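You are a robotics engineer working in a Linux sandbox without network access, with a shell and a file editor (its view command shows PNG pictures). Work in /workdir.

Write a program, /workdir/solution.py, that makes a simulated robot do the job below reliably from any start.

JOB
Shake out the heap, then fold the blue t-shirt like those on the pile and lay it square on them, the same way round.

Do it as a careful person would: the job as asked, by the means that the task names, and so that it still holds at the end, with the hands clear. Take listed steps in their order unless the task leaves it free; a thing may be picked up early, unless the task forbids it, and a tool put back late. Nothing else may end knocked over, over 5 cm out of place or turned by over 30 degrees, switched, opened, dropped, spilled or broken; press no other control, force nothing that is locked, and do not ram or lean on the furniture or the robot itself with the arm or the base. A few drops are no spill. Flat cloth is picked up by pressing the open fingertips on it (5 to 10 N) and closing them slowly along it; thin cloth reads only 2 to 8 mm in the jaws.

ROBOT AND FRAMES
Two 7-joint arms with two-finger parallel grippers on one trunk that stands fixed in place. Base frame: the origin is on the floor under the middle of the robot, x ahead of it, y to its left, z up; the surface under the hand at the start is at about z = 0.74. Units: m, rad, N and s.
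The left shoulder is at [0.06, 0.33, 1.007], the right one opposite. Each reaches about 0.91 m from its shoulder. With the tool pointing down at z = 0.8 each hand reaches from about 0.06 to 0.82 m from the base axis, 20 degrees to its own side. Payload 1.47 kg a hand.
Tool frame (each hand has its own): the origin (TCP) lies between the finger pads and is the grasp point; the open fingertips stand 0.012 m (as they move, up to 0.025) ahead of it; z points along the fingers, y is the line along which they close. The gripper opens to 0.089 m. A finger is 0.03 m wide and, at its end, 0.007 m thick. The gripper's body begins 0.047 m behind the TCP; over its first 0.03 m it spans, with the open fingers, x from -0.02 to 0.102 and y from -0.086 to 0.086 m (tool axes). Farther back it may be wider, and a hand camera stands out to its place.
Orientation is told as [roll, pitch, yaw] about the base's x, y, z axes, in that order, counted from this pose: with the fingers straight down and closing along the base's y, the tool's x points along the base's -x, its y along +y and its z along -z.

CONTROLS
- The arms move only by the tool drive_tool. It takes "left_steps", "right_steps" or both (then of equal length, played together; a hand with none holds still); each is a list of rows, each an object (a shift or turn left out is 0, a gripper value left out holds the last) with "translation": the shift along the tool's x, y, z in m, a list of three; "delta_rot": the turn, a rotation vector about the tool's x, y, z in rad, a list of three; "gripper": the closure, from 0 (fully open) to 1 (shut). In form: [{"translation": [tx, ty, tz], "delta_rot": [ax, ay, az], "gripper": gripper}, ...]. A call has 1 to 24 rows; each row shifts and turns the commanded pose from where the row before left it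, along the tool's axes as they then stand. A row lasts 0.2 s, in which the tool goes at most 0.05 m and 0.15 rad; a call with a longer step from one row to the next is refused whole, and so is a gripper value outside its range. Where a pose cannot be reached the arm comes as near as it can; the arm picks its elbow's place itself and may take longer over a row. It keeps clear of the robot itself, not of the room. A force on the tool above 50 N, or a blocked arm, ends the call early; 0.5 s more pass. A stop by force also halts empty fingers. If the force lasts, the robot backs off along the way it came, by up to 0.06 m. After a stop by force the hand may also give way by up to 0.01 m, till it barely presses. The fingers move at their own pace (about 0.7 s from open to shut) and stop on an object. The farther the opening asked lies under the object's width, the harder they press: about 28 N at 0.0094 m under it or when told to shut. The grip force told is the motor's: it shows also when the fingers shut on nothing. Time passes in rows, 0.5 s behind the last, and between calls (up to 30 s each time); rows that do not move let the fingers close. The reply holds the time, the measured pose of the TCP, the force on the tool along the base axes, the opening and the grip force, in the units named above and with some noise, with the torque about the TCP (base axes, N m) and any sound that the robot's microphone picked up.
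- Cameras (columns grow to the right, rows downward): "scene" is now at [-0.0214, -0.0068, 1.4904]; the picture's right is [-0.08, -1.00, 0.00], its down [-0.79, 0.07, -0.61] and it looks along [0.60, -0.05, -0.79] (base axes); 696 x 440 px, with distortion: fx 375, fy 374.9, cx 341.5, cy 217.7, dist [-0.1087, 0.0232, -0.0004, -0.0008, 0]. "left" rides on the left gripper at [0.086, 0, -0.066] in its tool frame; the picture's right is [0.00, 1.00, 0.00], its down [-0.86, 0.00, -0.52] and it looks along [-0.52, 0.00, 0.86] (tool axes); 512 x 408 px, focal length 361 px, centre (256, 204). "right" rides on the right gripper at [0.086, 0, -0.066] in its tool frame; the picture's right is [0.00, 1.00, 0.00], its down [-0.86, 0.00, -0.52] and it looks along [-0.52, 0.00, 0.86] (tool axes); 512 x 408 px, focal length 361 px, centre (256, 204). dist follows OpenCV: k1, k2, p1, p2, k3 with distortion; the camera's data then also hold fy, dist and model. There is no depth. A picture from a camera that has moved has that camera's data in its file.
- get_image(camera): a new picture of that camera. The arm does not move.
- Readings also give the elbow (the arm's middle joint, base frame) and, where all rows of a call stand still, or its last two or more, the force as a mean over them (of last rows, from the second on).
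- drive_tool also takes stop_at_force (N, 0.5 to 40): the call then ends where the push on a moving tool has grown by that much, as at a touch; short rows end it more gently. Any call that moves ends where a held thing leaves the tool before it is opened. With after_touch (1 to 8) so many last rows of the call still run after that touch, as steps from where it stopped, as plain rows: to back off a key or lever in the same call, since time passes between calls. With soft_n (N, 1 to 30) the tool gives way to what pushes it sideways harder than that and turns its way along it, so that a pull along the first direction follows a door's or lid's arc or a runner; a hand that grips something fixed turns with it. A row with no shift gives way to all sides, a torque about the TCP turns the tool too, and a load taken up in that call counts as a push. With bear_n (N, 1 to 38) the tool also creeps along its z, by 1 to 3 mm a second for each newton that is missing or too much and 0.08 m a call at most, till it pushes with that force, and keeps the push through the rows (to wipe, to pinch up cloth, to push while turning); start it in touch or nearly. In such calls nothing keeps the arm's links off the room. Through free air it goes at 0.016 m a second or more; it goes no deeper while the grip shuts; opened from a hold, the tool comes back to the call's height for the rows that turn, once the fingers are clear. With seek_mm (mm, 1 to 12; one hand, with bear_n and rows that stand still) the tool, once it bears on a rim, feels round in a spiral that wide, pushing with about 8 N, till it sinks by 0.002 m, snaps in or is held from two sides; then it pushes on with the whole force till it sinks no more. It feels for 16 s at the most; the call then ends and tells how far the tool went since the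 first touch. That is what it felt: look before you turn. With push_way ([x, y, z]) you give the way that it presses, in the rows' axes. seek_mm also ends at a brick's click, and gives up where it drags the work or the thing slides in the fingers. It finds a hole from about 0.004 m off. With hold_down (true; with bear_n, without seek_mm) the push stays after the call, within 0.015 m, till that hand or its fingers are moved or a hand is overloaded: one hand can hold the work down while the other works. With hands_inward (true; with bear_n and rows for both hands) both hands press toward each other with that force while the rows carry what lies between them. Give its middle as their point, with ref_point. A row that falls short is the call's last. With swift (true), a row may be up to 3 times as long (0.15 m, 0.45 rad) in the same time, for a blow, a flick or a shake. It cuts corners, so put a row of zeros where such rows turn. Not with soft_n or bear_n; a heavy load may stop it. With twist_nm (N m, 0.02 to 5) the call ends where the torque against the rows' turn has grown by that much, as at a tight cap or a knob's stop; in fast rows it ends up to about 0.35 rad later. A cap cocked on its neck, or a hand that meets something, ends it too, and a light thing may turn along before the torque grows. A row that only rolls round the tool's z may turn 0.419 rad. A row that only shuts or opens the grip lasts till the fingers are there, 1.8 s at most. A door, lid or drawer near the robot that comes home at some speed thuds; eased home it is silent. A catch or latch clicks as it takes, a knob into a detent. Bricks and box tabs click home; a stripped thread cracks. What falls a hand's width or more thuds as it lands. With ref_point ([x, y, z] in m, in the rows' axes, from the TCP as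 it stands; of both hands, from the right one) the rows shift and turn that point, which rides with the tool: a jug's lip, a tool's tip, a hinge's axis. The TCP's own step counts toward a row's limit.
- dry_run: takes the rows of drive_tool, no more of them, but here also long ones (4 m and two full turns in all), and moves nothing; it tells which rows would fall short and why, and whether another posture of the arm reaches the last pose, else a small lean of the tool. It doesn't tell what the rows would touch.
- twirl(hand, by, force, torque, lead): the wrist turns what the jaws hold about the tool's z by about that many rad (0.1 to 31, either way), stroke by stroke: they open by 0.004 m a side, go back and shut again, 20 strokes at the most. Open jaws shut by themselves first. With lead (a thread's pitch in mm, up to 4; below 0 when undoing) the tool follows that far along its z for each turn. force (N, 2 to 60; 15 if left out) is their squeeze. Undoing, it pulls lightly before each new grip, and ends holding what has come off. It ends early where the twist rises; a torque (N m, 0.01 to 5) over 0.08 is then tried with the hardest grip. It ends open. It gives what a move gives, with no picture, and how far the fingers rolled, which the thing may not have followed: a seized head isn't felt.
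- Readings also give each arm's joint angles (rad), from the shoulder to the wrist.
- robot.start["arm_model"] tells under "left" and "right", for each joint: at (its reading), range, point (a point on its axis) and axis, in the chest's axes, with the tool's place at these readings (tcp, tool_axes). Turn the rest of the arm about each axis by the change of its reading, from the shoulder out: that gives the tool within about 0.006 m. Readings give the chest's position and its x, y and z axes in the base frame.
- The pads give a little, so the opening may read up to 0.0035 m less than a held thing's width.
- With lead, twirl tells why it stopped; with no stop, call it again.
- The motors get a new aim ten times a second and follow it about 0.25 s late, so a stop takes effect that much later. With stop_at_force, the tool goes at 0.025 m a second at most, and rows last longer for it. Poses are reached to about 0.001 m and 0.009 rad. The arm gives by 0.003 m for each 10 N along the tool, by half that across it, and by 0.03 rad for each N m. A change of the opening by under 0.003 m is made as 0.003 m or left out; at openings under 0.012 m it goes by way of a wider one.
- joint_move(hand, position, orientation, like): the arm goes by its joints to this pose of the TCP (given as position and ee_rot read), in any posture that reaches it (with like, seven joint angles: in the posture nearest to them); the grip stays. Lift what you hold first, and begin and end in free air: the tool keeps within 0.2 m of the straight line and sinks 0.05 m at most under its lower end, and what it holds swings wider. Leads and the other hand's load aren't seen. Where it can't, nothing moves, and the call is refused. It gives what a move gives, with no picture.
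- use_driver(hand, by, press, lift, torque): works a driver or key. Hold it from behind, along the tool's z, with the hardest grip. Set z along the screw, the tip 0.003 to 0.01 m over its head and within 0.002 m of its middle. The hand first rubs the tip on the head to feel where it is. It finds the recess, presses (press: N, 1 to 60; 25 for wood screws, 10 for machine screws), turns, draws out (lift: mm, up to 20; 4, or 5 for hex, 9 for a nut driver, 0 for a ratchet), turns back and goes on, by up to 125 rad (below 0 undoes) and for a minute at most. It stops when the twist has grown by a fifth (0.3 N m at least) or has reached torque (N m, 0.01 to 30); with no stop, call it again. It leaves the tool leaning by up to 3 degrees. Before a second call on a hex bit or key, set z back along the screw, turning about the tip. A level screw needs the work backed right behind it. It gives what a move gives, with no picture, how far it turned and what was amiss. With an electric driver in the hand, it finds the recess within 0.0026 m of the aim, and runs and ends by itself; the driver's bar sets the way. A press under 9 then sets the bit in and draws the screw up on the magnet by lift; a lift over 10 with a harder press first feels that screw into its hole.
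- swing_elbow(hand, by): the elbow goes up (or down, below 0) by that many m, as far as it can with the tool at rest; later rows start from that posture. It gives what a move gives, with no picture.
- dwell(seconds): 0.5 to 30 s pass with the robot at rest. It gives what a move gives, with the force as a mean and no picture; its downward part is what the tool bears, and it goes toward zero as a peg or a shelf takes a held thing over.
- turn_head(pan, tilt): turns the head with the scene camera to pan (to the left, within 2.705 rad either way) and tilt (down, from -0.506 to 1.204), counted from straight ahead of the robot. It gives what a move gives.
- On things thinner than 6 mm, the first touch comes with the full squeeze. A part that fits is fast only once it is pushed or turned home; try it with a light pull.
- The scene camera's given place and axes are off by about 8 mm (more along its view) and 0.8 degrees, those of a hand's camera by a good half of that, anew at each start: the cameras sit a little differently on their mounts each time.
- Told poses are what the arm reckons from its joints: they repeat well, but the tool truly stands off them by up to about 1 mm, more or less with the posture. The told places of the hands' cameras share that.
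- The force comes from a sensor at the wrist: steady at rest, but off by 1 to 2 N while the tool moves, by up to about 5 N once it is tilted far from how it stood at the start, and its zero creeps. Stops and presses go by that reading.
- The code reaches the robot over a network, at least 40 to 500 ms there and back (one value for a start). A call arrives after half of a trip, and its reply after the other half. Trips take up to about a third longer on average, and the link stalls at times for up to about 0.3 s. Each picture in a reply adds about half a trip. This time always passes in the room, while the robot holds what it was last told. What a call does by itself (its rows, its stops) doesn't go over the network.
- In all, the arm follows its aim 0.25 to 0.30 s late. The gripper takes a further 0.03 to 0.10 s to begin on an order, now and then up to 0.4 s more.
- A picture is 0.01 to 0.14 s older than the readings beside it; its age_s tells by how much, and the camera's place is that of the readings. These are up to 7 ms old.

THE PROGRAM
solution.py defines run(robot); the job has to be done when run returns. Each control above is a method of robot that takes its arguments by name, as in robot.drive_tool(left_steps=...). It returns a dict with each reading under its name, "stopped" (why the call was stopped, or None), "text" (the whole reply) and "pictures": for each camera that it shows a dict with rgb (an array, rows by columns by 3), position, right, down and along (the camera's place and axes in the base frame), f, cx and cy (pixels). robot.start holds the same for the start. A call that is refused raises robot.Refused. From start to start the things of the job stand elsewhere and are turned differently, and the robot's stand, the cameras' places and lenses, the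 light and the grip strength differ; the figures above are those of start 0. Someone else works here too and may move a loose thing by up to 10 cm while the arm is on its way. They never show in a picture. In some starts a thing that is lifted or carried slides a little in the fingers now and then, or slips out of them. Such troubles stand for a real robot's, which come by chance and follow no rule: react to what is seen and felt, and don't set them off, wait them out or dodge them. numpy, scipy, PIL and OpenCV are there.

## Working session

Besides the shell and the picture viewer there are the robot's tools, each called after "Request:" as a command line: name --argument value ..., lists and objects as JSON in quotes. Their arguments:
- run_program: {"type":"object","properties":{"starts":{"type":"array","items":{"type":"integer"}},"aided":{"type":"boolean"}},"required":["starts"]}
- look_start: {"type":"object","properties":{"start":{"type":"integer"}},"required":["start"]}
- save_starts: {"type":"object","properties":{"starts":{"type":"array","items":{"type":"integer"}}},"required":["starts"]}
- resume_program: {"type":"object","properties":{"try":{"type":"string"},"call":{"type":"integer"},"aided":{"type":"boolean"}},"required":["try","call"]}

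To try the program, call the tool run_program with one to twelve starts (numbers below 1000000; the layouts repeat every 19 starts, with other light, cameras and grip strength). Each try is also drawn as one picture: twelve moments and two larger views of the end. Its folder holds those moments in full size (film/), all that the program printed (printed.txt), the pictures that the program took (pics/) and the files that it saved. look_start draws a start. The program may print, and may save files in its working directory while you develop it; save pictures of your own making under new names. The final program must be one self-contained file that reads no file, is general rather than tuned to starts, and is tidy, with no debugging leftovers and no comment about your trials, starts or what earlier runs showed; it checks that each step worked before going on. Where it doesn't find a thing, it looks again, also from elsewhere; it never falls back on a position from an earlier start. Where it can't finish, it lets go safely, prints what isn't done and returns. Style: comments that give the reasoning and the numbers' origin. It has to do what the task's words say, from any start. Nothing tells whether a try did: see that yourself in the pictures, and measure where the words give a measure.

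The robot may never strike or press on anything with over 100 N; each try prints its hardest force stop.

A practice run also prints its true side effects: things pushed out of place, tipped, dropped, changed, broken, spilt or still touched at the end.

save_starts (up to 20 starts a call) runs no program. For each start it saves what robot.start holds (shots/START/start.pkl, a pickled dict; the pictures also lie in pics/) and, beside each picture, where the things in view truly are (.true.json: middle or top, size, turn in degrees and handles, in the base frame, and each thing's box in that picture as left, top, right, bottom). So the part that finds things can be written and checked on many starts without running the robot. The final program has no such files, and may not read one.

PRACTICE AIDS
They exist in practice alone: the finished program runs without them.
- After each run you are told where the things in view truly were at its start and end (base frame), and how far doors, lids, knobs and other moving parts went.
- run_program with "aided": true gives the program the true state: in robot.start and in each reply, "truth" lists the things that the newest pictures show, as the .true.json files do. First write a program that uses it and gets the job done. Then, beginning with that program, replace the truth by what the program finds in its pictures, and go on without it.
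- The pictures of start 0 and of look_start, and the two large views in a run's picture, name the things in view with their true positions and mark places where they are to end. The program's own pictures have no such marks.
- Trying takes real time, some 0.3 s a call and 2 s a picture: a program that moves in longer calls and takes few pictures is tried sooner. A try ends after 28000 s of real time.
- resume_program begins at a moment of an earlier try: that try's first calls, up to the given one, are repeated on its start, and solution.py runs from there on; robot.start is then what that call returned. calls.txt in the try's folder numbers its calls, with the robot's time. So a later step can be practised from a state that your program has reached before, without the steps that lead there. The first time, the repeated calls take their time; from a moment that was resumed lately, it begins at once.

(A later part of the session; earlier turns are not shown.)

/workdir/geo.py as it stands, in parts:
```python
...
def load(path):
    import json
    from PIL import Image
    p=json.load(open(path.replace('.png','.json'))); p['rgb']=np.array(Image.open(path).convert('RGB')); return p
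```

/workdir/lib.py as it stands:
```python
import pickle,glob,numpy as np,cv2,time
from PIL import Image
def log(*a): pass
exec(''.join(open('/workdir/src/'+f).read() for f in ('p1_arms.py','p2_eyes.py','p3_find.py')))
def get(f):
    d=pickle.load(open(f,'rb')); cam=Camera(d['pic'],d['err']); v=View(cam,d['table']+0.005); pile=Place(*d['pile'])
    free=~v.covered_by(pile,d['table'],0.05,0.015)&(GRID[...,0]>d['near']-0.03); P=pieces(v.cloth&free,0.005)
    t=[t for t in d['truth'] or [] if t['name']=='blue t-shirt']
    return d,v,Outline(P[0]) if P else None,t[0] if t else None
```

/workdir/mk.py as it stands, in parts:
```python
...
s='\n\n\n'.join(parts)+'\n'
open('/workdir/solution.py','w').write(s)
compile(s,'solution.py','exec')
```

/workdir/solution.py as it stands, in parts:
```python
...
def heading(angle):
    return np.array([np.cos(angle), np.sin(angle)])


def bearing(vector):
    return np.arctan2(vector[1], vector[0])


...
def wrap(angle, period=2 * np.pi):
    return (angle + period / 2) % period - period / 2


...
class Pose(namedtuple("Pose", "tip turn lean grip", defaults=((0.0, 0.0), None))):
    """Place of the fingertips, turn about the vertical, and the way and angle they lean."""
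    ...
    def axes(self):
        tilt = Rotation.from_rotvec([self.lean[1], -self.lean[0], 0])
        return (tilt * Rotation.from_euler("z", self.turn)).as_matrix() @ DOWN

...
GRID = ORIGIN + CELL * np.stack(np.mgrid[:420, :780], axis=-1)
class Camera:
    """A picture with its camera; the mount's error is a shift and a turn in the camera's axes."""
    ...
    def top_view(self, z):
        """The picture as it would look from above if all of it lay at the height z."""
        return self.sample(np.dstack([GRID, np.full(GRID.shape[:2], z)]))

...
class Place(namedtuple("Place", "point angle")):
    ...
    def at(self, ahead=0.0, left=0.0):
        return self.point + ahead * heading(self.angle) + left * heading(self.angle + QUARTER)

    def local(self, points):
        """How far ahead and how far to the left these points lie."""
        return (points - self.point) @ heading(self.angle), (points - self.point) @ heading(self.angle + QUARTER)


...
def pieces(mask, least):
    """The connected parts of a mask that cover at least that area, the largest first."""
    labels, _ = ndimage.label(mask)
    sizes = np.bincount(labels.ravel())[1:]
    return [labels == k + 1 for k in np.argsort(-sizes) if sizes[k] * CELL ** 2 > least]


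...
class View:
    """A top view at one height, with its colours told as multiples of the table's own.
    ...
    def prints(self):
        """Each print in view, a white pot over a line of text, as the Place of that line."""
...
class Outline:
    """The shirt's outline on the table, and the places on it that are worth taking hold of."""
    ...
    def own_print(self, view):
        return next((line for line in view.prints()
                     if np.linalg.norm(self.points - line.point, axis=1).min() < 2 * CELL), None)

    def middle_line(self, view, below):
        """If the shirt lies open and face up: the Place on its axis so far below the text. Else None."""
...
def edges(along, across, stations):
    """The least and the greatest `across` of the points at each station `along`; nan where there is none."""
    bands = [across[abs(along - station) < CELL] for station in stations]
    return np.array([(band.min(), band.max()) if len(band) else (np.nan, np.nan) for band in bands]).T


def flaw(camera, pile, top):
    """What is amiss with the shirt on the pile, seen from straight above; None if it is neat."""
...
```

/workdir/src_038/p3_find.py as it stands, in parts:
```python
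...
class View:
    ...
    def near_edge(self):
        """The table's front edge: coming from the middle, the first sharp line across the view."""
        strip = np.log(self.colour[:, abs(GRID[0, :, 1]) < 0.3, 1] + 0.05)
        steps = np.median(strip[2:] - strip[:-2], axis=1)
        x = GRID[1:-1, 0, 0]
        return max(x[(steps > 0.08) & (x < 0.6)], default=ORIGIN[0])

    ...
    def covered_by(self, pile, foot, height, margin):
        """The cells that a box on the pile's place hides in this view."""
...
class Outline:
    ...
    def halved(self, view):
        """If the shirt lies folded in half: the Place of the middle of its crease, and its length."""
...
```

```bash
cd /workdir; python3 - <<'E'
import glob
from PIL import Image, ImageDraw
fs=sorted(glob.glob('runs/039_start400/pics/*_scene.png'))[5:41]
W,H=320,170
im=Image.new('RGB',(W*5,H*8))
for i,f in enumerate(fs):
    p=Image.open(f).crop((170,110,550,312)).resize((W,H))
    ImageDraw.Draw(p).text((3,3),f.split('/')[-1][:3],fill='yellow')
    im.paste(p,((i%5)*W,(i//5)*H))
im.save('pics/s400.png')
E
grep -n "def run" -A75 solution.py | head -130
```

```text
1009:def run(robot):
1010-    job = Job(robot)
1011-    try:
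1012-        job.prepare()
1013-        undone = [job.work(), job.slide_back()]
1014-    except Setback as setback:
1015-        undone = [f"the job had to be broken off ({setback})"]
1016-        with suppress(Setback):
1017-            job.put_down()
1018-    undone = "; ".join(filter(None, undone))
1019-    print(f"Not done: {undone}." if undone else "Done: the shirt lies folded on the pile.")
```

View /workdir/pics/s400.png

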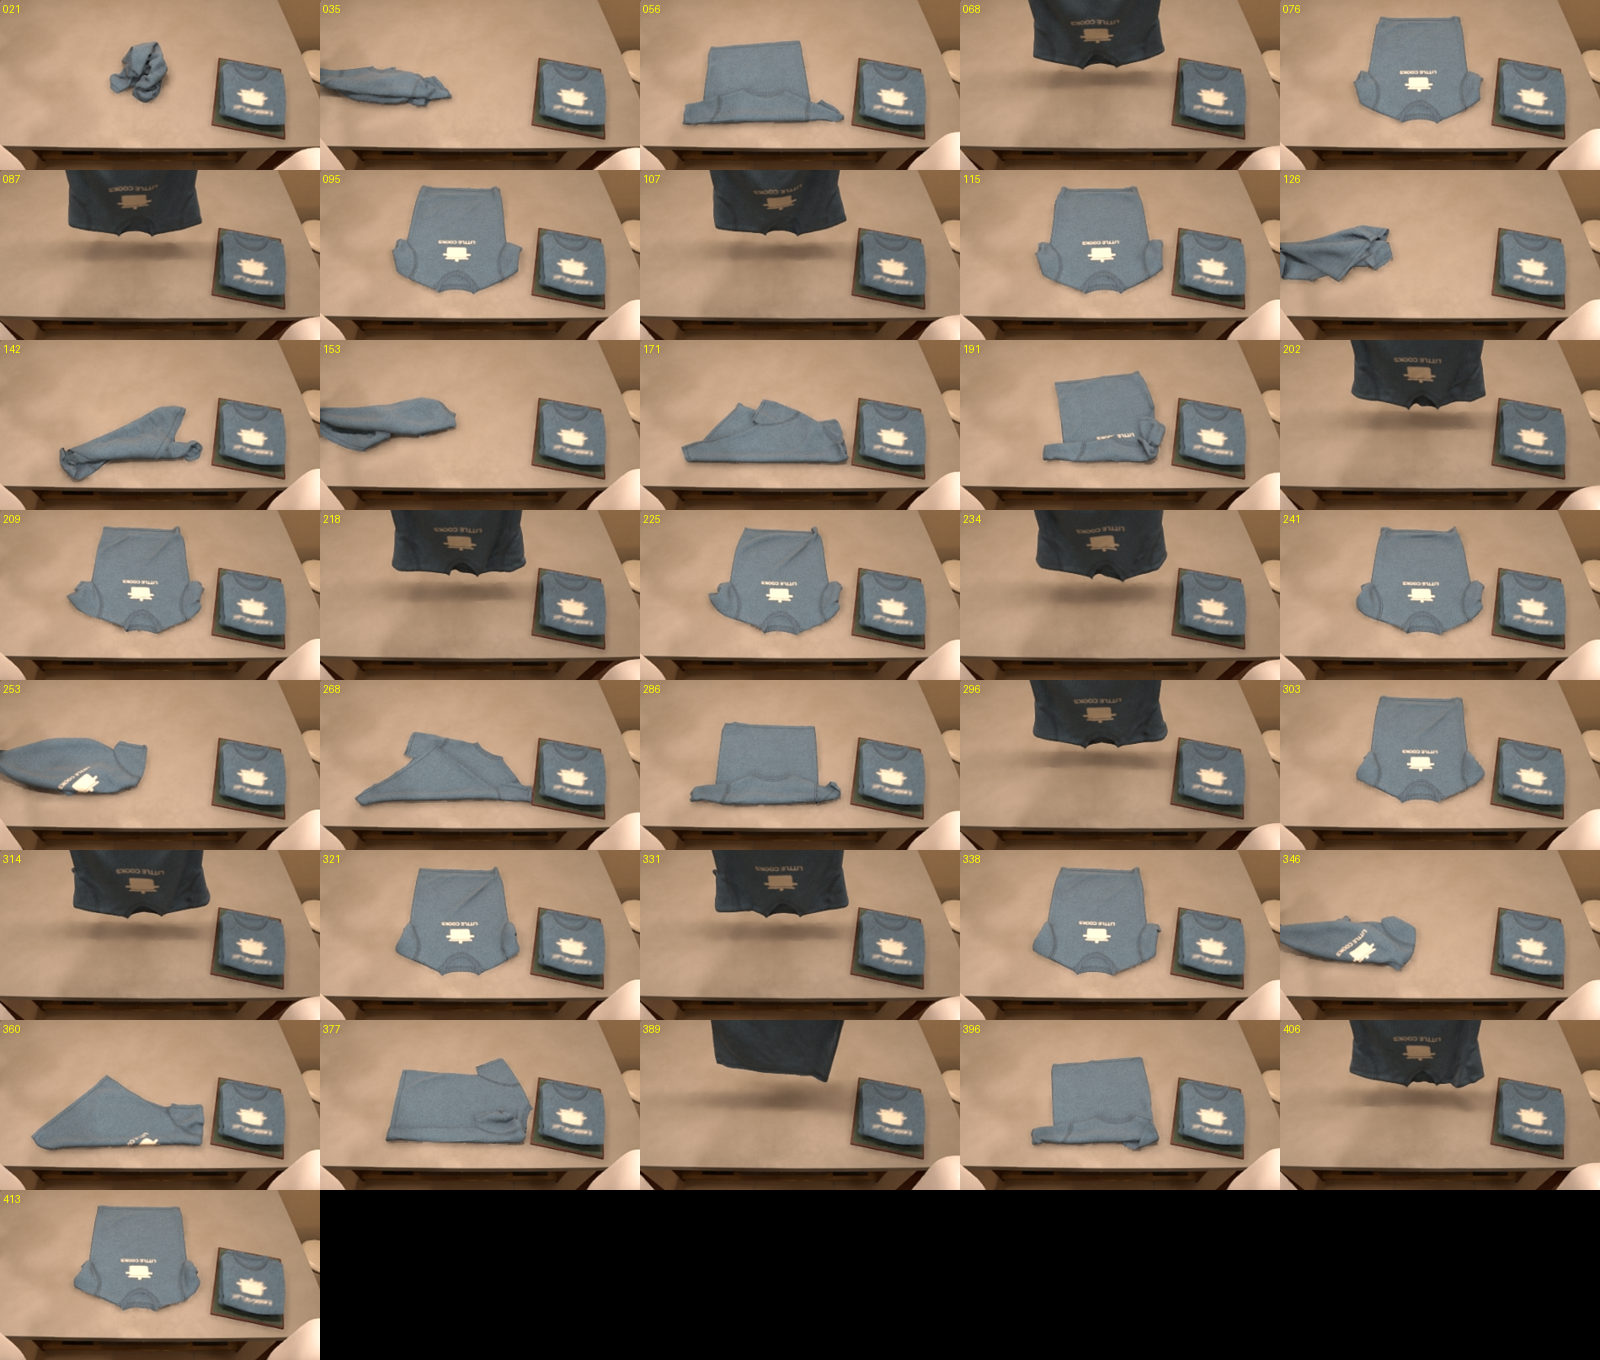

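```bash
cd /workdir; grep -n "    def work" -A75 solution.py; cat jd.py; grep -n "^def \|^class \|    def " solution.py
```

```text
977:    def work(self):
978-        """Look, take the most advanced step that the shirt's state allows, and so on; gives what is left undone."""
979-        steps = (self.fold_onto_pile, self.fold_in_half, self.spread_by_hem, self.open_by_corners, self.draw_out, self.fetch)
980-        taken = []      # since the shirt was last a heap; a step that has not helped thrice is passed over
981-        for rounds_left in range(ROUNDS, 0, -1):
982-            undone = "the shirt is not folded on the pile"
983-            try:
984-                view, shirt = self.look()
985-                if not shirt:
986-                    self.pat_flat()
987-                    undone = self.inspect()
988-                    if not undone or rounds_left < SPARE:      # too few rounds are left to do it better
989-                        break
990-                    taken.clear()
991-                    self.take_off()
992-                    continue
993-                for step in steps:
994-                    taken.append(step)
995-                    if taken.count(step) <= 3 and step(view, shirt):
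996-                        break
997-                    taken.pop()
998-                else:
999-                    return "the shirt lies out of reach"
1000-                if step in (self.draw_out, self.fetch):
1001-                    taken.clear()
1002-            except Setback as setback:
1003-                undone += f" ({setback})"
1004-                with suppress(Setback):
1005-                    self.put_down()
1006-        return undone
1007-
1008-
1009-def run(robot):
1010-    job = Job(robot)
1011-    try:
1012-        job.prepare()
1013-        undone = [job.work(), job.slide_back()]
1014-    except Setback as setback:
1015-        undone = [f"the job had to be broken off ({setback})"]
1016-        with suppress(Setback):
1017-            job.put_down()
1018-    undone = "; ".join(filter(None, undone))
1019-    print(f"Not done: {undone}." if undone else "Done: the shirt lies folded on the pile.")
import sys,json
exec(open('/workdir/lib.py').read())
def log(*a): print(*a,end=' ')
# jd.py run [starts] : the inspection pictures of a run without dev hooks, in the frame of the pile as the program knew it
def pic(f):
    d=json.load(open(f[:-4]+'.json')); d['rgb']=np.array(Image.open(f).convert('RGB')); return d
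if __name__=='__main__':
  run=sys.argv[1]; ds=sorted(glob.glob(f'/workdir/runs/{run}_start*'),key=lambda d:int(d.split('start')[-1]))
  if len(sys.argv)>2 and sys.argv[2]!='-': ds=[d for d in ds if d.split('start')[-1] in sys.argv[2].split(',')]
  T=[];res=0.001;half=0.19;n=int(2*half/res)
  for dd in ds:
    for f in sorted(glob.glob(dd+'/pics/*_right.png'))[1:]:
        d=pic(f); ang=bearing(-np.array(d['down'])); p=Pose(np.zeros(3),ang,0.54*heading(ang))
        tip=np.array(d['position'])-(p.tcp+p.axes@[0.086,0,-0.066]); P=Place(tip[:2]+0.045*heading(ang),ang); cam=Camera(d)
        print(dd.split('start')[-1],f[-13:-10],np.round(P.point,3),round(np.degrees(ang)-90,1),end=' '); print(flaw(cam,P,0.79))
        A,L=np.meshgrid(half-res*np.arange(n),half-res*np.arange(n),indexing='ij')
        XY=P.point+A[...,None]*heading(P.angle)+L[...,None]*heading(P.angle+QUARTER)
        im=cam.sample(np.dstack([XY,np.full_like(A,0.805)])); im=np.clip(im*1.3,0,255).astype(np.uint8)
        a,b=int((half-0.122)/res),int((half-0.1075)/res); cv2.rectangle(im,(b,a),(n-b,n-a),(255,255,0),1)
        cv2.putText(im,dd.split('start')[-1]+' '+f[-13:-10],(3,14),0,0.5,(255,255,255),1); T.append(im)
  k=min(4,len(T)); T+=[T[0]*0]*(-len(T)%k)
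  Image.fromarray(np.vstack([np.hstack(T[i:i+k]) for i in range(0,len(T),k)])).save('/workdir/pics/s.png')
24:class Setback(Exception):
28:def heading(angle):
32:def bearing(vector):
36:def unit(vector):
40:def wrap(angle, period=2 * np.pi):
56:class Pose(namedtuple("Pose", "tip turn lean grip", defaults=((0.0, 0.0), None))):
60:    def axes(self):
65:    def tcp(self):
68:    def shifted(self, x=0.0, y=0.0, z=0.0):
71:    def drawn_back(self, way):
74:    def opened(self, width):
77:    def toward(self, goal, share):
82:def azimuth(hand, point):
86:def stretch(hand, pose):
93:def reaching(hand, xy, z, turn=None, way=None, least=0.0):
105:def touching(hand, xy, z, turn, freedom=0.0, lean=0.0):
123:class Arms:
126:    def __init__(self, robot):
131:    def call(self, control, **arguments):
139:    def measured(self, hand):
148:    def push(self, hand):
151:    def width(self, hand):
154:    def move(self, *stations, step=0.048, **options):
183:    def row(start, goal):
190:    def park(self, hands=HANDS):
208:class Camera:
211:    def __init__(self, picture, error=np.zeros(6)):
217:    def project(self, points):
229:    def sample(self, points):
233:    def top_view(self, z):
237:    def find_fingertips(self, pose):
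242:        def outline(length):
260:def mount_error(sightings):
264:    def misses(error):
279:class Place(namedtuple("Place", "point angle")):
282:    def at(self, ahead=0.0, left=0.0):
285:    def local(self, points):
290:def disc(radius):
294:def pieces(mask, least):
301:def is_blue(colour):
306:class View:
312:    def __init__(self, camera, z, region=(abs(GRID[..., 0] - 0.75) < 0.3) & (abs(GRID[..., 1] - 0.05) < 0.4)):
323:    def near_edge(self):
330:    def prints(self):
355:    def pile(self, near, before):
370:    def covered_by(self, pile, foot, height, margin):
380:class Outline:
383:    def __init__(self, mask):
389:    def inside(self, corner, depth):
394:    def loose_ends(self):
404:    def farthest(self, way):
407:    def wide_corners(self):
419:    def hem(self):
441:    def own_print(self, view):
445:    def middle_line(self, view, below):
460:    def halved(self, view):
479:def edges(along, across, stations):
485:def flaw(camera, pile, top):
535:def slant(pile):
544:class Job:
545:    def __init__(self, robot):
557:    def camera(self, gaze=GAZES[0]):
563:    def prepare(self):
571:    def calibrate(self):
589:    def feel_table(self, view):
602:    def clear(self):
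607:    def lane(self, span=0.0):
611:    def seen_pile(self, camera):
614:    def look(self):
635:    def over(self, hand, xy, height, turn=None):
638:    def raised(self, hands, height):
641:    def holds(self, hand):
644:    def check_hold(self, hands=HANDS):
649:    def pinch(self, poses, thickness=0.0):
677:    def pinch_ends(self, points, thickness=0.0):
685:    def release(self, hands=HANDS):
690:    def put_down(self):
709:    def span(self):
712:    def abreast(self, x, height, span):
718:    def farthest_x(self, height, span):
727:    def shake(self, hands):
733:    def hang_taut(self):
743:    def faces_robot(self, view, span):
751:    def lay(self, span, length, outward):
767:    def fetch(self, view, shirt):
776:    def draw_out(self, view, shirt):
799:    def open_by_corners(self, view, shirt):
807:    def spread_by_hem(self, view, shirt):
819:    def carrying(self, place, offsets, height, turn):
823:    def fold_in_half(self, view, shirt):
836:        def bar(point, angle, height):
853:    def over_pile(self, pile, offsets, right, height, lag):
864:    def lacking_reach(self):
873:    def slide_pile(self, shift):
879:        def fingers(gap, height):
900:    def slide_back(self):
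910:    def fold_onto_pile(self, view, shirt):
948:    def pat_flat(self):
959:    def inspect(self):
968:    def take_off(self):
977:    def work(self):
1009:def run(robot):
```

```bash
cd /workdir; sed -n '328,355p;419,460p;607,634p;807,836p' solution.py; cat lib.py | head -20
```

```text
        return max(x[(steps > 0.08) & (x < 0.6)], default=ORIGIN[0])

    def prints(self):
        """Each print in view, a white pot over a line of text, as the Place of that line."""
        red = self.colour[..., 0]
        found = []
        for pot in pieces(self.cloth & ~self.blue & (self.colour[..., 1] > 1.1), 0.002):
            if pot.sum() * CELL ** 2 > 0.006:      # the pot covers 0.0035 m2
                continue
            centre = GRID[pot].mean(axis=0)
            near = (np.linalg.norm(GRID - centre, axis=-1) < 0.095) & ndimage.binary_erosion(self.cloth, iterations=2)
            plain = np.median(red[near & self.blue])
            ink = np.clip(red / plain - 1.25, 0, 1) * (near & ~ndimage.binary_dilation(pot, iterations=3))
            if ink.sum() < 20:
                continue
            line = Place(centre, bearing(centre - np.tensordot(ink, GRID, 2) / ink.sum()))
            line = Place(line.at(-0.048), line.angle)       # the text stands 0.048 m under the pot's middle
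            for band in (0.02, 0.014, 0.014):
                weight = ink * (abs(line.local(GRID)[0]) < band) + 1e-12
                point = np.tensordot(weight, GRID, 2) / weight.sum()
                spreads, ways = np.linalg.eigh(np.cov(GRID.reshape(-1, 2).T, aweights=weight.ravel()))
                line = Place(point, line.angle + wrap(bearing(ways[:, 0]) - line.angle, np.pi))
            # A whole line is 0.13 m long and so spreads by 0.13 / sqrt(12) = 0.038 m.
            if 0.03 < np.sqrt(spreads[1]) < 0.045 and abs(line.local(centre)[0] - 0.048) < 0.012:
                found.append(line)
        return found

    def pile(self, near, before):
    def hem(self):
        """(fit, corners): where a straight end of the body's width with square corners fits best."""
        cell = 2 * CELL
        image = cv2.resize(self.mask.astype(np.float32), None, fx=0.5, fy=0.5, interpolation=cv2.INTER_AREA)
        offsets = cell * np.stack(np.mgrid[-50:51, -50:51], axis=-1)
        best = (-1, None)
        for angle in np.radians(np.arange(0, 360, 4)):
            ahead, left = Place(np.zeros(2), angle).local(offsets)
            depth = np.minimum(ahead, 0.168 - abs(left))     # a laid hem is some 0.335 m wide
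            inner = (depth > 0.008) & (depth < 0.035) & (ahead < 0.13)
            outer = (depth < -0.012) & (depth > -0.04) & (ahead < 0.13)
            score = cv2.filter2D(image, -1, (inner / inner.sum() - outer / outer.sum()).astype(np.float32),
                                 borderType=cv2.BORDER_CONSTANT)
            cells = np.unravel_index(score.argmax(), score.shape)
            if score[cells] > best[0]:
                best = (score[cells], Place(ORIGIN + cell * np.array(cells) + CELL / 2, angle))
        fit, hem = best
        ahead, left = hem.local(self.points)
        corners = [self.points[(side * left - ahead - (abs(ahead - 0.03) > 0.06) - (abs(left) > 0.2)).argmax()]
                   for side in (1, -1)]
        return fit, [self.inside(corner, 0.025) for corner in corners]

    def own_print(self, view):
        return next((line for line in view.prints()
                     if np.linalg.norm(self.points - line.point, axis=1).min() < 2 * CELL), None)

    def middle_line(self, view, below):
        """If the shirt lies open and face up: the Place on its axis so far below the text. Else None."""
        line = self.own_print(view)
        if not line or self.area < 0.72 * AREA:      # the body alone; the sleeves may be tucked in
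            return None
        ahead = np.arange(-0.13, -0.025, 0.01)
        right, left = edges(*line.local(self.points), ahead)
        if not np.median(left - right) > 0.315:      # the body is 0.34 m wide
            return None
        slope, offset = np.polyfit(ahead + below, (left + right) / 2, 1)
        # Where the cloth lies sheared, text and sides disagree; the line goes between them.
        if abs(slope) < 0.14 and abs(offset) < 0.02:
            return Place(line.at(-below, offset), line.angle + slope / 2)
        return None

    def halved(self, view):
    def lane(self, span=0.0):
        """The y along which the shirt is laid: ahead of the robot, its sleeves and the hands off the pile."""
        return max(0.03, self.clear + 0.04 + np.clip(span, 0.38, 0.48) / 2)      # the laid shirt's width

    def seen_pile(self, camera):
        return View(camera, self.table + PILE_HEIGHT).pile(self.near, self.pile)

    def look(self):
        """The table's top view and the shirt's outline, which is None if the shirt covers the pile."""
        for gaze in GAZES:
            camera = self.camera(gaze)
            seen = self.seen_pile(camera)
            pile = seen or self.pile
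            if not pile:
                continue
            view = View(camera, self.table + 0.005)
            free = ~view.covered_by(pile, self.table, PILE_HEIGHT + 0.03, 0.015) & (GRID[..., 0] > self.near - 0.03)
            parts = pieces(view.cloth & free, 0.012)      # even the tight heap covers 0.03 m2
            if parts:
                self.pile = pile
                return view, Outline(parts[0])
            # A print on top of the pile stands higher than the pile's own and so shows elsewhere.
            if self.pile and not (seen and np.linalg.norm(seen.point - self.pile.point) < 0.008):
                return view, None
        raise Setback("the shirt is nowhere to be seen" if self.pile else "the shirt or its pile is nowhere to be seen")

    # --- holding cloth

    def spread_by_hem(self, view, shirt):
        """Shake the shirt out by the corners of its hem and lay it flat, face up."""
        fit, corners = shirt.hem()
        # The crease of a halved shirt looks like a hem, but that shirt covers 0.53 of the area at most.
        if fit < 0.85 or shirt.area < 0.56 * AREA or not self.pinch_ends(corners):
            return False
        span = self.hang_taut()
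        self.lay(span, 0.45, self.faces_robot(view, span))
        return True

    # --- folding

    def carrying(self, place, offsets, height, turn):
        """Both hands at their offsets (ahead, left) from a place."""
        return {hand: self.over(hand, place.at(*offset), height, turn) for hand, offset in offsets.items()}

    def fold_in_half(self, view, shirt):
        """Lift the flat shirt by its middle, so that it hangs doubled, and lay it with the collar to the right."""
        crease = shirt.middle_line(view, CREASE)
        if not crease or abs(np.cos(crease.angle)) < 0.5:      # sideways, it is laid again first
            return False
        angle = wrap(crease.angle + QUARTER) - QUARTER
        side = np.sign(np.cos(angle))
        offsets = {hand: np.array([0, 0.15 * side * SIDE[hand]]) for hand in HANDS}      # 0.02 m inside the sides
        if not self.pinch({hand: touching(hand, crease.at(*offset), self.table, angle + QUARTER)
                           for hand, offset in offsets.items()}):
            return False
        offsets = {hand: 1.02 * offset for hand, offset in offsets.items()}      # just taut

        def bar(point, angle, height):
import pickle,glob,numpy as np,cv2,time
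from PIL import Image
def log(*a): pass
exec(''.join(open('/workdir/src/'+f).read() for f in ('p1_arms.py','p2_eyes.py','p3_find.py')))
def get(f):
    d=pickle.load(open(f,'rb')); cam=Camera(d['pic'],d['err']); v=View(cam,d['table']+0.005); pile=Place(*d['pile'])
    free=~v.covered_by(pile,d['table'],0.05,0.015)&(GRID[...,0]>d['near']-0.03); P=pieces(v.cloth&free,0.005)
    t=[t for t in d['truth'] or [] if t['name']=='blue t-shirt']
    return d,v,Outline(P[0]) if P else None,t[0] if t else None
```

```bash
cd /workdir; sed -n '557,600p' solution.py; timeout 200 python3 - <<'E'
import json,numpy as np
from PIL import Image
import importlib.util
sp=importlib.util.spec_from_file_location('s','/workdir/solution.py'); s=importlib.util.module_from_spec(sp); sp.loader.exec_module(s)
from scipy import ndimage
def pic(f):
    d=json.load(open(f[:-4]+'.json')); d['rgb']=np.array(Image.open(f).convert('RGB')); return d
for n in ('076','095','115','209','225','241','303','321','338','413'):
    cam=s.Camera(pic(f'runs/039_start400/pics/{n}_scene.png'))
    v=s.View(cam,0.745)
    P=s.pieces(v.cloth&(s.GRID[...,1]>-0.215)&(s.GRID[...,0]>0.3),0.012)
    o=s.Outline(P[0]); line=o.own_print(v)
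    pots=[round(p.sum()*s.CELL**2,4) for p in s.pieces(v.cloth & ~v.blue & (v.colour[...,1]>1.1),0.001)]
    out=[n,'area',round(o.area/s.AREA,2),'pots',pots,'print',bool(line)]
    if line:
        ahead=np.arange(-0.13,-0.025,0.01); r,l=s.edges(*line.local(o.points),ahead)
        sl,off=np.polyfit(ahead+s.CREASE,(l+r)/2,1); out+=['w',round(np.median(l-r),3),round(sl,3),round(off,3),bool(o.middle_line(v,s.CREASE))]
    print(*out)
E
```

```text
    def camera(self, gaze=GAZES[0]):
        if gaze != self.gaze:
            self.arms.call("turn_head", pan=gaze[0], tilt=gaze[1])
            self.gaze = gaze
        return Camera(self.arms.call("get_image", camera="scene")["pictures"]["scene"], self.error)

    def prepare(self):
        self.arms.park()
        self.calibrate()
        self.arms.park()
        view = View(self.camera(), self.table)
        self.near = view.near_edge()
        self.feel_table(view)

    def calibrate(self):
        """Correct the head camera by the fingertips, shown to it all over the working area."""
        sightings = []
        for height in (0.16, 0.2):
            for spots in (((0.42, 0.36), (0.40, -0.12)), ((0.78, 0.30), (0.76, -0.10)), ((0.55, 0.15), (0.50, -0.50))):
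                station = {}
                for hand, spot in zip(HANDS, np.array(spots)):
                    turn = azimuth(hand, spot) - 0.9 * SIDE[hand]     # side-on, so the arm hides nothing
                    station[hand] = Pose(np.array([*spot, self.table + height]), turn, 0.9 * heading(turn), 1.0)
                self.arms.move(station)
                camera = self.camera()
                for hand in HANDS:
                    pose = self.arms.measured(hand)
                    sightings.append((camera.picture, pose.tip, camera.find_fingertips(pose)))
            self.error, misses = mount_error(sightings)
            if misses.max() < 2:      # px; else a second round outvotes the bad sighting
                return

    def feel_table(self, view):
        """Touch the barest spot before the left hand with its shut fingertips."""
        room = ndimage.distance_transform_edt(~view.cloth & (view.colour[..., 1] > 0.65))      # darker is the board
        room *= (GRID[..., 0] > self.near + 0.1) & (np.linalg.norm(GRID - SHOULDER["left"][:2], axis=-1) < 0.6)
        pose = self.over("left", GRID[np.unravel_index(room.argmax(), room.shape)], 0.03).opened(0)
        self.arms.move({"left": pose.shifted(z=0.12)}, {"left": pose})
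        if not self.arms.move({"left": pose.shifted(z=-0.06)}, stop_at_force=4):
            raise Setback("the table is not where it should be")
        self.table = self.arms.pose["left"].tip[2] + 0.0005      # the pads yield by that much
        self.arms.move({"left": pose.shifted(z=0.12)})
        self.arms.park(["left"])

076 area 0.97 pots [np.float64(0.0047)] print False
095 area 0.97 pots [np.float64(0.0047)] print False
115 area 0.96 pots [np.float64(0.0047)] print False
209 area 0.95 pots [np.float64(0.0047)] print False
225 area 0.93 pots [np.float64(0.0047)] print False
241 area 0.93 pots [np.float64(0.0047)] print False
303 area 0.94 pots [np.float64(0.0047)] print False
321 area 0.93 pots [np.float64(0.0047)] print False
338 area 0.95 pots [np.float64(0.0047)] print False
413 area 0.95 pots [np.float64(0.0047)] print False
```

```bash
cd /workdir; sed -n '299,322p' solution.py; cat > /tmp/pr.py <<'E'
import json,numpy as np,glob,sys
from PIL import Image
import importlib.util
sp=importlib.util.spec_from_file_location('s','/workdir/solution.py'); s=importlib.util.module_from_spec(sp); sp.loader.exec_module(s)
from scipy import ndimage
def pic(f):
    d=json.load(open(f[:-4]+'.json')); d['rgb']=np.array(Image.open(f).convert('RGB')); return d
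GRID,CELL,Place=s.GRID,s.CELL,s.Place
def diag(self):
    red=self.colour[...,0]; out=[]
    for pot in s.pieces(self.cloth & ~self.blue & (self.colour[...,1]>1.1),0.002):
        a=pot.sum()*CELL**2
        centre=GRID[pot].mean(axis=0)
        near=(np.linalg.norm(GRID-centre,axis=-1)<0.095)&ndimage.binary_erosion(self.cloth,iterations=2)
        plain=np.median(red[near&self.blue])
        ink=np.clip(red/plain-1.25,0,1)*(near&~ndimage.binary_dilation(pot,iterations=3))
        o=[np.round(centre,2),'a',round(a,4),'ink',round(ink.sum())]
        if ink.sum()>=20:
            line=Place(centre,s.bearing(centre-np.tensordot(ink,GRID,2)/ink.sum())); line=Place(line.at(-0.048),line.angle)
            for band in (0.02,0.014,0.014):
                weight=ink*(abs(line.local(GRID)[0])<band)+1e-12
                point=np.tensordot(weight,GRID,2)/weight.sum()
                spreads,ways=np.linalg.eigh(np.cov(GRID.reshape(-1,2).T,aweights=weight.ravel()))
                line=Place(point,line.angle+s.wrap(s.bearing(ways[:,0])-line.angle,np.pi))
            o+=['spread',round(np.sqrt(spreads[1]),4),'gap',round(line.local(centre)[0],4),'ang',round(np.degrees(line.angle))]
        out.append(o)
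    return out
T=[]
for n in ('076','095','209','303'):
    cam=s.Camera(pic(f'runs/039_start400/pics/{n}_scene.png'))
    v=s.View(cam,0.745)
    for o in diag(v): print(n,*o)
    m=v.cloth&~v.blue&(v.colour[...,1]>1.1)
    im=np.clip(cam.top_view(0.745),0,255).astype(np.uint8); im2=im.copy(); im2[m]=(255,0,0)
    sl=(slice(None,None,-1),slice(None,None,-1))
    T.append(np.vstack([im[sl],im2[sl]]))
I=Image.fromarray(np.hstack(T[:2])); print(I.size); I.resize((int(I.width*1500/I.width),int(I.height*1500/I.width))).save('pics/s400b.png')
E
timeout 200 python3 /tmp/pr.py
```

```text
def is_blue(colour):
    """Under any light the cloth has some 1.65 times the table's share of blue; cut halfway."""
    return colour[..., 2] > 1.3 * colour[..., 0] + 0.02


class View:
    """A top view at one height, with its colours told as multiples of the table's own.

    The table's colour is that of the least blue part of a region that lies wholly on the table.
    """

    def __init__(self, camera, z, region=(abs(GRID[..., 0] - 0.75) < 0.3) & (abs(GRID[..., 1] - 0.05) < 0.4)):
        self.camera, self.z = camera, z
        top = camera.top_view(z)
        self.seen = top.any(axis=-1)
        blueness = np.log((top[..., 2] + 4) / (top[..., 0] + 4))
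        bare = region & self.seen & (blueness <= np.percentile(blueness[region & self.seen], 40))
        self.table_colour = np.median(top[bare], axis=0)
        self.colour = cv2.GaussianBlur(top / self.table_colour, (0, 0), 0.7)
        self.blue = is_blue(self.colour)
        self.cloth = ndimage.binary_fill_holes(cv2.morphologyEx(self.blue.astype(np.uint8), cv2.MORPH_CLOSE, disc(0.005)))

076 [ 0.46 -0.37] a 0.0047 ink 137 spread 0.0362 gap 0.0521 ang -13
095 [ 0.46 -0.37] a 0.0047 ink 137 spread 0.0362 gap 0.0521 ang -13
209 [ 0.46 -0.37] a 0.0047 ink 137 spread 0.0361 gap 0.0521 ang -13
303 [ 0.46 -0.36] a 0.0047 ink 138 spread 0.036 gap 0.052 ang -13
(1560, 840)
```

View /workdir/pics/s400b.png

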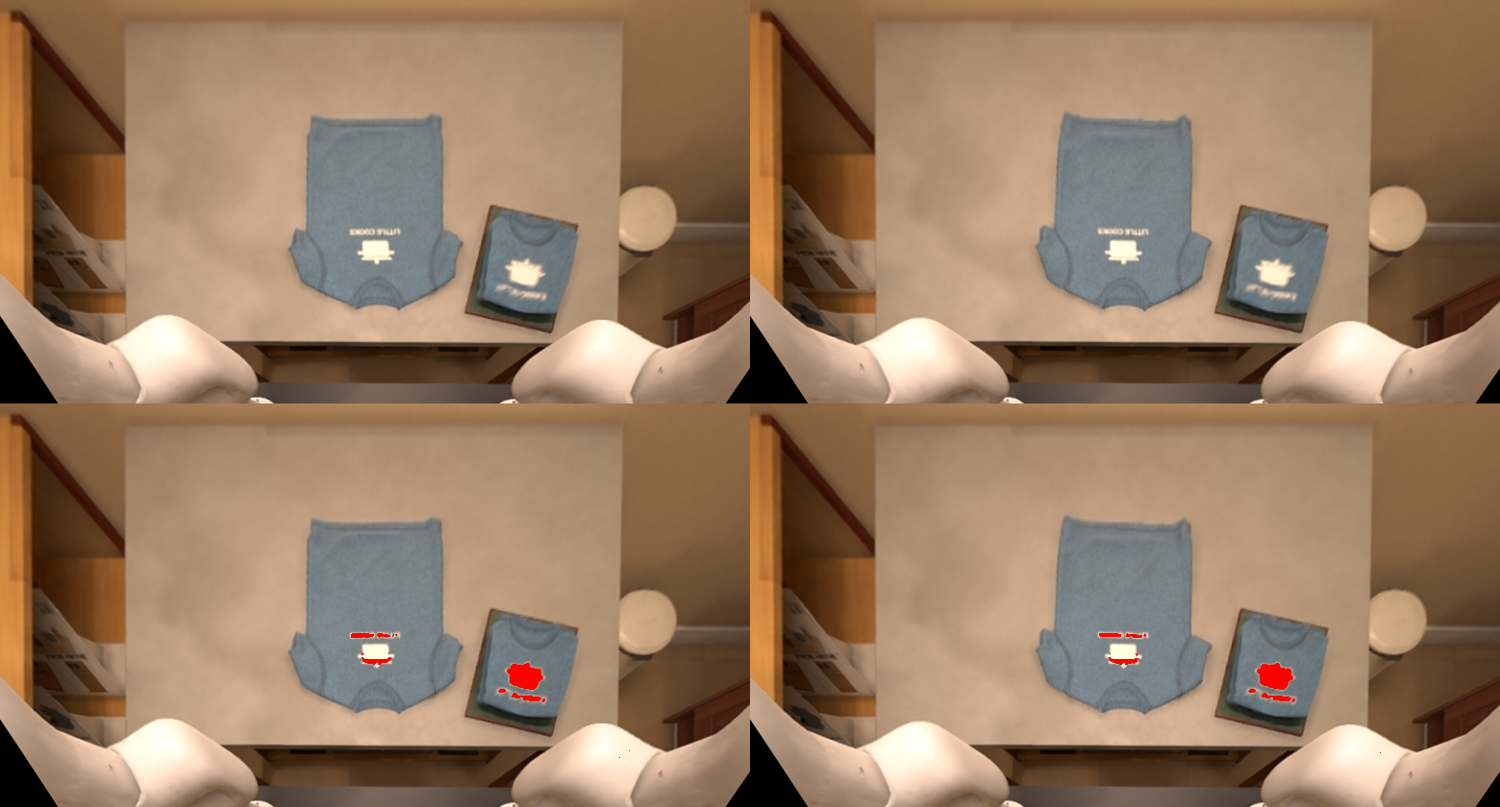

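```bash
cd /workdir; grep -n "is_blue\|\.blue" solution.py; python3 - <<'E'
src=open('solution.py').read()
old='''    """Under any light the cloth has some 1.65 times the table's share of blue; cut halfway."""
    return colour[..., 2] > 1.3 * colour[..., 0] + 0.02
'''
new='''    """Under any light the cloth has some 1.65 times the table's share of blue; cut halfway.

    Overexposed white can have that share too, but it has more red than the table, and the cloth far less.
    """
    return (colour[..., 2] > 1.3 * colour[..., 0] + 0.02) & (colour[..., 0] < 1.1)
'''
assert src.count(old)==1
open('cand.py','w').write(src.replace(old,new))
E
cat > /tmp/reg.py <<'E'
import json,numpy as np,glob,sys,importlib.util,cv2
from PIL import Image
from multiprocessing import Pool
cv2.setNumThreads(1)
def load(n,f):
    sp=importlib.util.spec_from_file_location(n,f); m=importlib.util.module_from_spec(sp); sp.loader.exec_module(m); return m
A,B=load('a','/workdir/solution_038.py'),load('b','/workdir/cand.py')
def pic(f):
    d=json.load(open(f[:-4]+'.json')); d['rgb']=np.array(Image.open(f).convert('RGB')); return d
def one(dd):
    n=blue=cloth=more=fewer=0; shift=turn=0; red=0
    for f in sorted(glob.glob(dd+'/pics/*_scene.png'))[5:24]+sorted(glob.glob(dd+'/pics/*_right.png'))[1:]:
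        d=pic(f)
        if 'right.png' in f:
            r=[]
            for m in (A,B):
                ang=m.bearing(-np.array(d['down'])); p=m.Pose(np.zeros(3),ang,0.54*m.heading(ang))
                tip=np.array(d['position'])-(p.tcp+p.axes@[0.086,0,-0.066]); r.append(m.flaw(m.Camera(d),m.Place(tip[:2]+0.045*m.heading(ang),ang),0.79))
            fl=r; continue
        va,vb=A.View(A.Camera(d),0.745),B.View(B.Camera(d),0.745); n+=1
        tab=(A.GRID[...,0]>0.3)&(A.GRID[...,0]<1.05)&(abs(A.GRID[...,1])<0.55)
        blue=max(blue,int(((va.blue!=vb.blue)&tab).sum())); cloth=max(cloth,int(((va.cloth!=vb.cloth)&tab).sum()))
        if (vb.blue&tab).any(): red=max(red,np.median(vb.colour[...,0][va.blue&tab]))
        pa,pb=va.prints(),vb.prints(); more+=len(pb)>len(pa); fewer+=len(pb)<len(pa)
        for a in pa:
            for b in pb:
                if np.linalg.norm(a.point-b.point)<0.05:
                    shift=max(shift,np.linalg.norm(a.point-b.point)); turn=max(turn,abs(A.wrap(a.angle-b.angle)))
    return dd.split('/')[-1],n,'blue px',blue,'cloth px',cloth,'prints +',more,'-',fewer,'shift mm',round(shift*1e3,2),'deg',round(np.degrees(turn),2),'cloth red',round(float(red),2),locals().get('fl')
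if __name__=='__main__':
    with Pool() as p:
        for r in p.imap(one,sorted(glob.glob('/workdir/runs/03[89]_start*'))): print(*r,flush=True)
E
nproc; OMP_NUM_THREADS=1 timeout 150 python3 /tmp/reg.py
```

```text
301:def is_blue(colour):
320:        self.blue = is_blue(self.colour)
321:        self.cloth = ndimage.binary_fill_holes(cv2.morphologyEx(self.blue.astype(np.uint8), cv2.MORPH_CLOSE, disc(0.005)))
334:        for pot in pieces(self.cloth & ~self.blue & (self.colour[..., 1] > 1.1), 0.002):
339:            plain = np.median(red[near & self.blue])
748:        share = 1 - is_blue(chest / view.table_colour).mean()
2
038_start304 8 blue px 20 cloth px 1 prints + 0 - 0 shift mm 0.0 deg 0.0 cloth red 0.61 [None, None]
038_start306 13 blue px 68 cloth px 68 prints + 0 - 0 shift mm 0.0 deg 0.0 cloth red 0.64 [None, None]
038_start309 13 blue px 54 cloth px 0 prints + 0 - 0 shift mm 0.01 deg 0.0 cloth red 0.65 [None, None]
038_start310 13 blue px 58 cloth px 0 prints + 0 - 0 shift mm 0.01 deg 0.0 cloth red 0.65 [None, None]
038_start311 13 blue px 7 cloth px 0 prints + 0 - 0 shift mm 0.0 deg 0.0 cloth red 0.64 [None, None]
038_start312 8 blue px 256 cloth px 251 prints + 0 - 0 shift mm 0.01 deg 0.0 cloth red 0.65 [None, None]
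038_start313 8 blue px 383 cloth px 379 prints + 0 - 0 shift mm 0.01 deg 0.0 cloth red 0.64 [None, None]
038_start315 13 blue px 63 cloth px 54 prints + 0 - 0 shift mm 0.01 deg 0.0 cloth red 0.64 [None, None]
038_start316 8 blue px 47 cloth px 0 prints + 0 - 0 shift mm 0.01 deg 0.0 cloth red 0.63 [None, None]
038_start318 8 blue px 49 cloth px 0 prints + 0 - 0 shift mm 0.01 deg 0.0 cloth red 0.63 [None, None]
038_start320 8 blue px 52 cloth px 48 prints + 0 - 0 shift mm 0.0 deg 0.0 cloth red 0.65 [None, None]
038_start321 8 blue px 6 cloth px 0 prints + 0 - 0 shift mm 0.0 deg 0.0 cloth red 0.61 [None, None]
039_start399 8 blue px 19 cloth px 0 prints + 0 - 0 shift mm 0.0 deg 0.0 cloth red 0.63 [None, None]
039_start400 19 blue px 611 cloth px 260 prints + 5 - 0 shift mm 0.0 deg 0.0 cloth red 0.66 None
039_start402 8 blue px 90 cloth px 89 prints + 0 - 0 shift mm 0.01 deg 0.0 cloth red 0.64 [None, None]
039_start403 8 blue px 83 cloth px 0 prints + 0 - 0 shift mm 0.01 deg 0.0 cloth red 0.64 [None, None]
039_start408 8 blue px 44 cloth px 0 prints + 0 - 0 shift mm 0.0 deg 0.0 cloth red 0.64 [None, None]
039_start409 8 blue px 11 cloth px 0 prints + 0 - 0 shift mm 0.0 deg 0.0 cloth red 0.63 [None, None]
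039_start410 13 blue px 6 cloth px 0 prints + 0 - 0 shift mm 0.0 deg 0.0 cloth red 0.64 [None, None]
039_start412 8 blue px 17 cloth px 0 prints + 0 - 0 shift mm 0.0 deg 0.0 cloth red 0.65 [None, None]
039_start413 8 blue px 46 cloth px 0 prints + 0 - 0 shift mm 0.0 deg 0.0 cloth red 0.63 [None, None]
039_start414 13 blue px 31 cloth px 0 prints + 0 - 0 shift mm 0.0 deg 0.0 cloth red 0.63 [None, None]
039_start416 8 blue px 12 cloth px 0 prints + 0 - 0 shift mm 0.0 deg 0.0 cloth red 0.62 [None, None]
039_start417 8 blue px 133 cloth px 125 prints + 0 - 0 shift mm 0.0 deg 0.0 cloth red 0.65 [None, None]
```

```bash
cd /workdir; python3 - <<'E'
import glob,os,time,collections
R=collections.defaultdict(list)
for d in glob.glob('runs/*_start*'):
    R[d.split('/')[1][:3]].append(d)
for k in sorted(R):
    ds=R[k]; t=[os.path.getmtime(d+'/calls.txt') for d in ds if os.path.exists(d+'/calls.txt')]
    s=[os.path.getmtime(d+'/solution.py') for d in ds if os.path.exists(d+'/solution.py')]
    n=[sum(1 for _ in open(d+'/calls.txt')) for d in ds if os.path.exists(d+'/calls.txt')]
    if t: print(k,len(ds),time.strftime('%d %H:%M',time.gmtime(min(s or t))),time.strftime('%d %H:%M',time.gmtime(max(t))),min(n),max(n))
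E
```

```text
003 1 27 17:54 01 00:00 8 8
004 2 27 17:58 01 00:00 12 13
005 1 27 18:05 01 00:00 18 18
006 1 27 18:10 01 00:00 27 27
007 1 27 18:17 01 00:00 32 32
008 1 27 18:23 01 00:00 42 42
009 6 27 18:31 01 00:00 8 13
010 1 27 18:34 01 00:00 43 43
011 1 27 18:40 01 00:00 43 43
012 1 27 18:46 01 00:00 52 52
013 1 27 18:55 01 00:00 50 50
014 1 27 19:02 01 00:00 54 54
015 1 27 19:07 01 00:00 68 68
016 1 27 19:16 01 00:00 57 57
017 1 27 19:24 01 00:00 59 59
018 1 27 19:30 01 00:00 62 62
019 1 27 19:35 01 00:00 65 65
020 1 27 19:44 01 00:00 61 61
021 1 27 19:51 01 00:00 61 61
022 1 27 19:59 01 00:00 69 69
023 1 27 20:05 01 00:00 61 61
024 2 27 20:14 01 00:00 17 17
025 12 27 20:21 01 00:00 15 15
026 12 27 20:29 01 00:00 49 108
027 12 27 21:17 01 00:00 68 89
028 1 27 21:52 01 00:00 117 117
029 12 27 21:57 01 00:00 72 94
030 12 27 22:35 01 00:00 87 101
031 1 27 23:30 01 00:00 107 107
032 1 28 00:02 01 00:00 107 107
033 12 28 00:13 01 00:00 102 121
034 12 28 01:15 01 00:00 88 237
035 12 28 02:49 01 00:00 229 832
036 12 28 08:03 01 00:00 96 302
037 12 28 09:39 01 00:00 198 363
038 12 28 11:46 01 00:00 97 118
039 12 28 12:26 01 00:00 97 709
```

```bash
cd /workdir; sed -n '743,750p' cand.py >/dev/null; sed -n '746,753p' cand.py; cat > /tmp/reg2.py <<'E'
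exec(open('/tmp/reg.py').read().split('def one')[0])
def look(m,d):
    cam=m.Camera(d); v=m.View(cam,0.745); near=v.near_edge()
    pile=m.View(cam,0.74+m.PILE_HEIGHT).pile(near,None)
    if not pile: return None,None,v
    free=~v.covered_by(pile,0.74,m.PILE_HEIGHT+0.03,0.015)&(m.GRID[...,0]>near-0.03)
    P=m.pieces(v.cloth&free,0.012)
    return pile,(m.Outline(P[0]) if P else None),v
def one(dd):
    n=px=flips=0; ps=0; out=[]
    for f in sorted(glob.glob(dd+'/pics/*_scene.png'))[5:(13 if '400' in dd else 30)]:
        d=pic(f); (pa,oa,va),(pb,ob,vb)=look(A,d),look(B,d); n+=1
        if bool(pa)!=bool(pb) or bool(oa)!=bool(ob): out.append(('DIFF',f[-13:-10])); continue
        if pa: ps=max(ps,np.linalg.norm(pa.point-pb.point))
        if oa:
            px=max(px,int((oa.mask!=ob.mask).sum()))
            ra=(bool(oa.middle_line(va,A.CREASE)),bool(oa.halved(va))); rb=(bool(ob.middle_line(vb,B.CREASE)),bool(ob.halved(vb)))
            if ra!=rb: out.append((f[-13:-10],ra,rb))
    return dd.split('/')[-1],n,'outline px',px,'pile mm',round(ps*1e3,2),out
if __name__=='__main__':
    with Pool() as p:
        for r in p.imap(one,sorted(glob.glob('/workdir/runs/03[89]_start*'))): print(*r,flush=True)
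E
OMP_NUM_THREADS=1 timeout 300 python3 /tmp/reg2.py
```

```text
    def faces_robot(self, view, span):
        """Whether the shirt, hanging by its hem, shows its print, which is 0.3 m from the hem."""
        self.arms.move(self.abreast(0.55, 0.52, span))
        y, z = np.meshgrid(np.linspace(-0.06, 0.06, 25), np.linspace(0.15, 0.29, 29))
        chest = self.camera().sample(np.dstack([np.full_like(y, 0.55), self.lane(span) + y, self.table + z]))
        share = 1 - is_blue(chest / view.table_colour).mean()
        return share > 0.1      # the print covers about 0.4 of this patch, the back none

038_start304 8 outline px 0 pile mm 0.0 []
038_start306 13 outline px 0 pile mm 0.0 []
038_start309 13 outline px 0 pile mm 0.01 []
038_start310 13 outline px 0 pile mm 0.02 []
038_start311 13 outline px 0 pile mm 0.0 []
038_start312 8 outline px 0 pile mm 0.01 []
038_start313 8 outline px 0 pile mm 0.0 []
038_start315 13 outline px 0 pile mm 0.01 []
038_start316 8 outline px 0 pile mm 0.01 []
038_start318 8 outline px 0 pile mm 0.0 []
038_start320 8 outline px 0 pile mm 0.0 []
038_start321 8 outline px 0 pile mm 0.0 []
039_start399 8 outline px 0 pile mm 0.01 []
039_start400 8 outline px 0 pile mm 0.0 [('076', (False, True), (True, True)), ('095', (False, True), (True, True))]
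039_start402 8 outline px 0 pile mm 0.0 []
039_start403 8 outline px 0 pile mm 0.03 []
039_start408 8 outline px 0 pile mm 0.01 []
039_start409 8 outline px 0 pile mm 0.0 []
039_start410 13 outline px 0 pile mm 0.0 []
039_start412 8 outline px 0 pile mm 0.01 []
039_start413 8 outline px 0 pile mm 0.01 []
039_start414 13 outline px 0 pile mm 0.0 []
039_start416 8 outline px 0 pile mm 0.0 []
039_start417 8 outline px 0 pile mm 0.01 []
```

```bash
cd /workdir; grep -n "    def halved" -A17 cand.py; grep -n "    def fold_onto_pile" -A8 cand.py
```

```text
463:    def halved(self, view):
464-        """If the shirt lies folded in half: the Place of the middle of its crease, and its length."""
465-        line = self.own_print(view)
466-        if not line:
467-            return None, None
468-        ahead, left = line.local(self.points)
469-        across = np.arange(-0.12, 0.121, 0.01)
470-        crease, _ = edges(left, ahead, across)
471-        if np.isnan(crease).any():
472-            return None, None
473-        slope, offset = np.polyfit(across, crease, 1)
474-        length = ahead[abs(left) < 0.07].max() - offset
475-        # The crease belongs 0.047 m under the text. Much higher, the hem shows beyond the collar;
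476-        # much lower, the hem is too short to be held.
477-        if abs(slope) < 0.1 and -0.066 < offset < -0.03 and abs(length - FOLDED_LENGTH) < 0.02:
478-            return Place(line.at(offset, 0.003), line.angle - slope / 2), length
479-        return None, None
480-
913:    def fold_onto_pile(self, view, shirt):
914-        """Lift the halved shirt by the line of its left fold and lay it on the pile in a zigzag.
915-
916-        The left side hangs down behind that line. The right side touches first and is laid out
917-        to the right; the hands then come back and lay the chest over it.
918-        """
919-        crease, length = shirt.halved(view)
920-        if not crease or not -2.0 < crease.angle < 0.3:      # the wrists turn no farther
921-            return False
```

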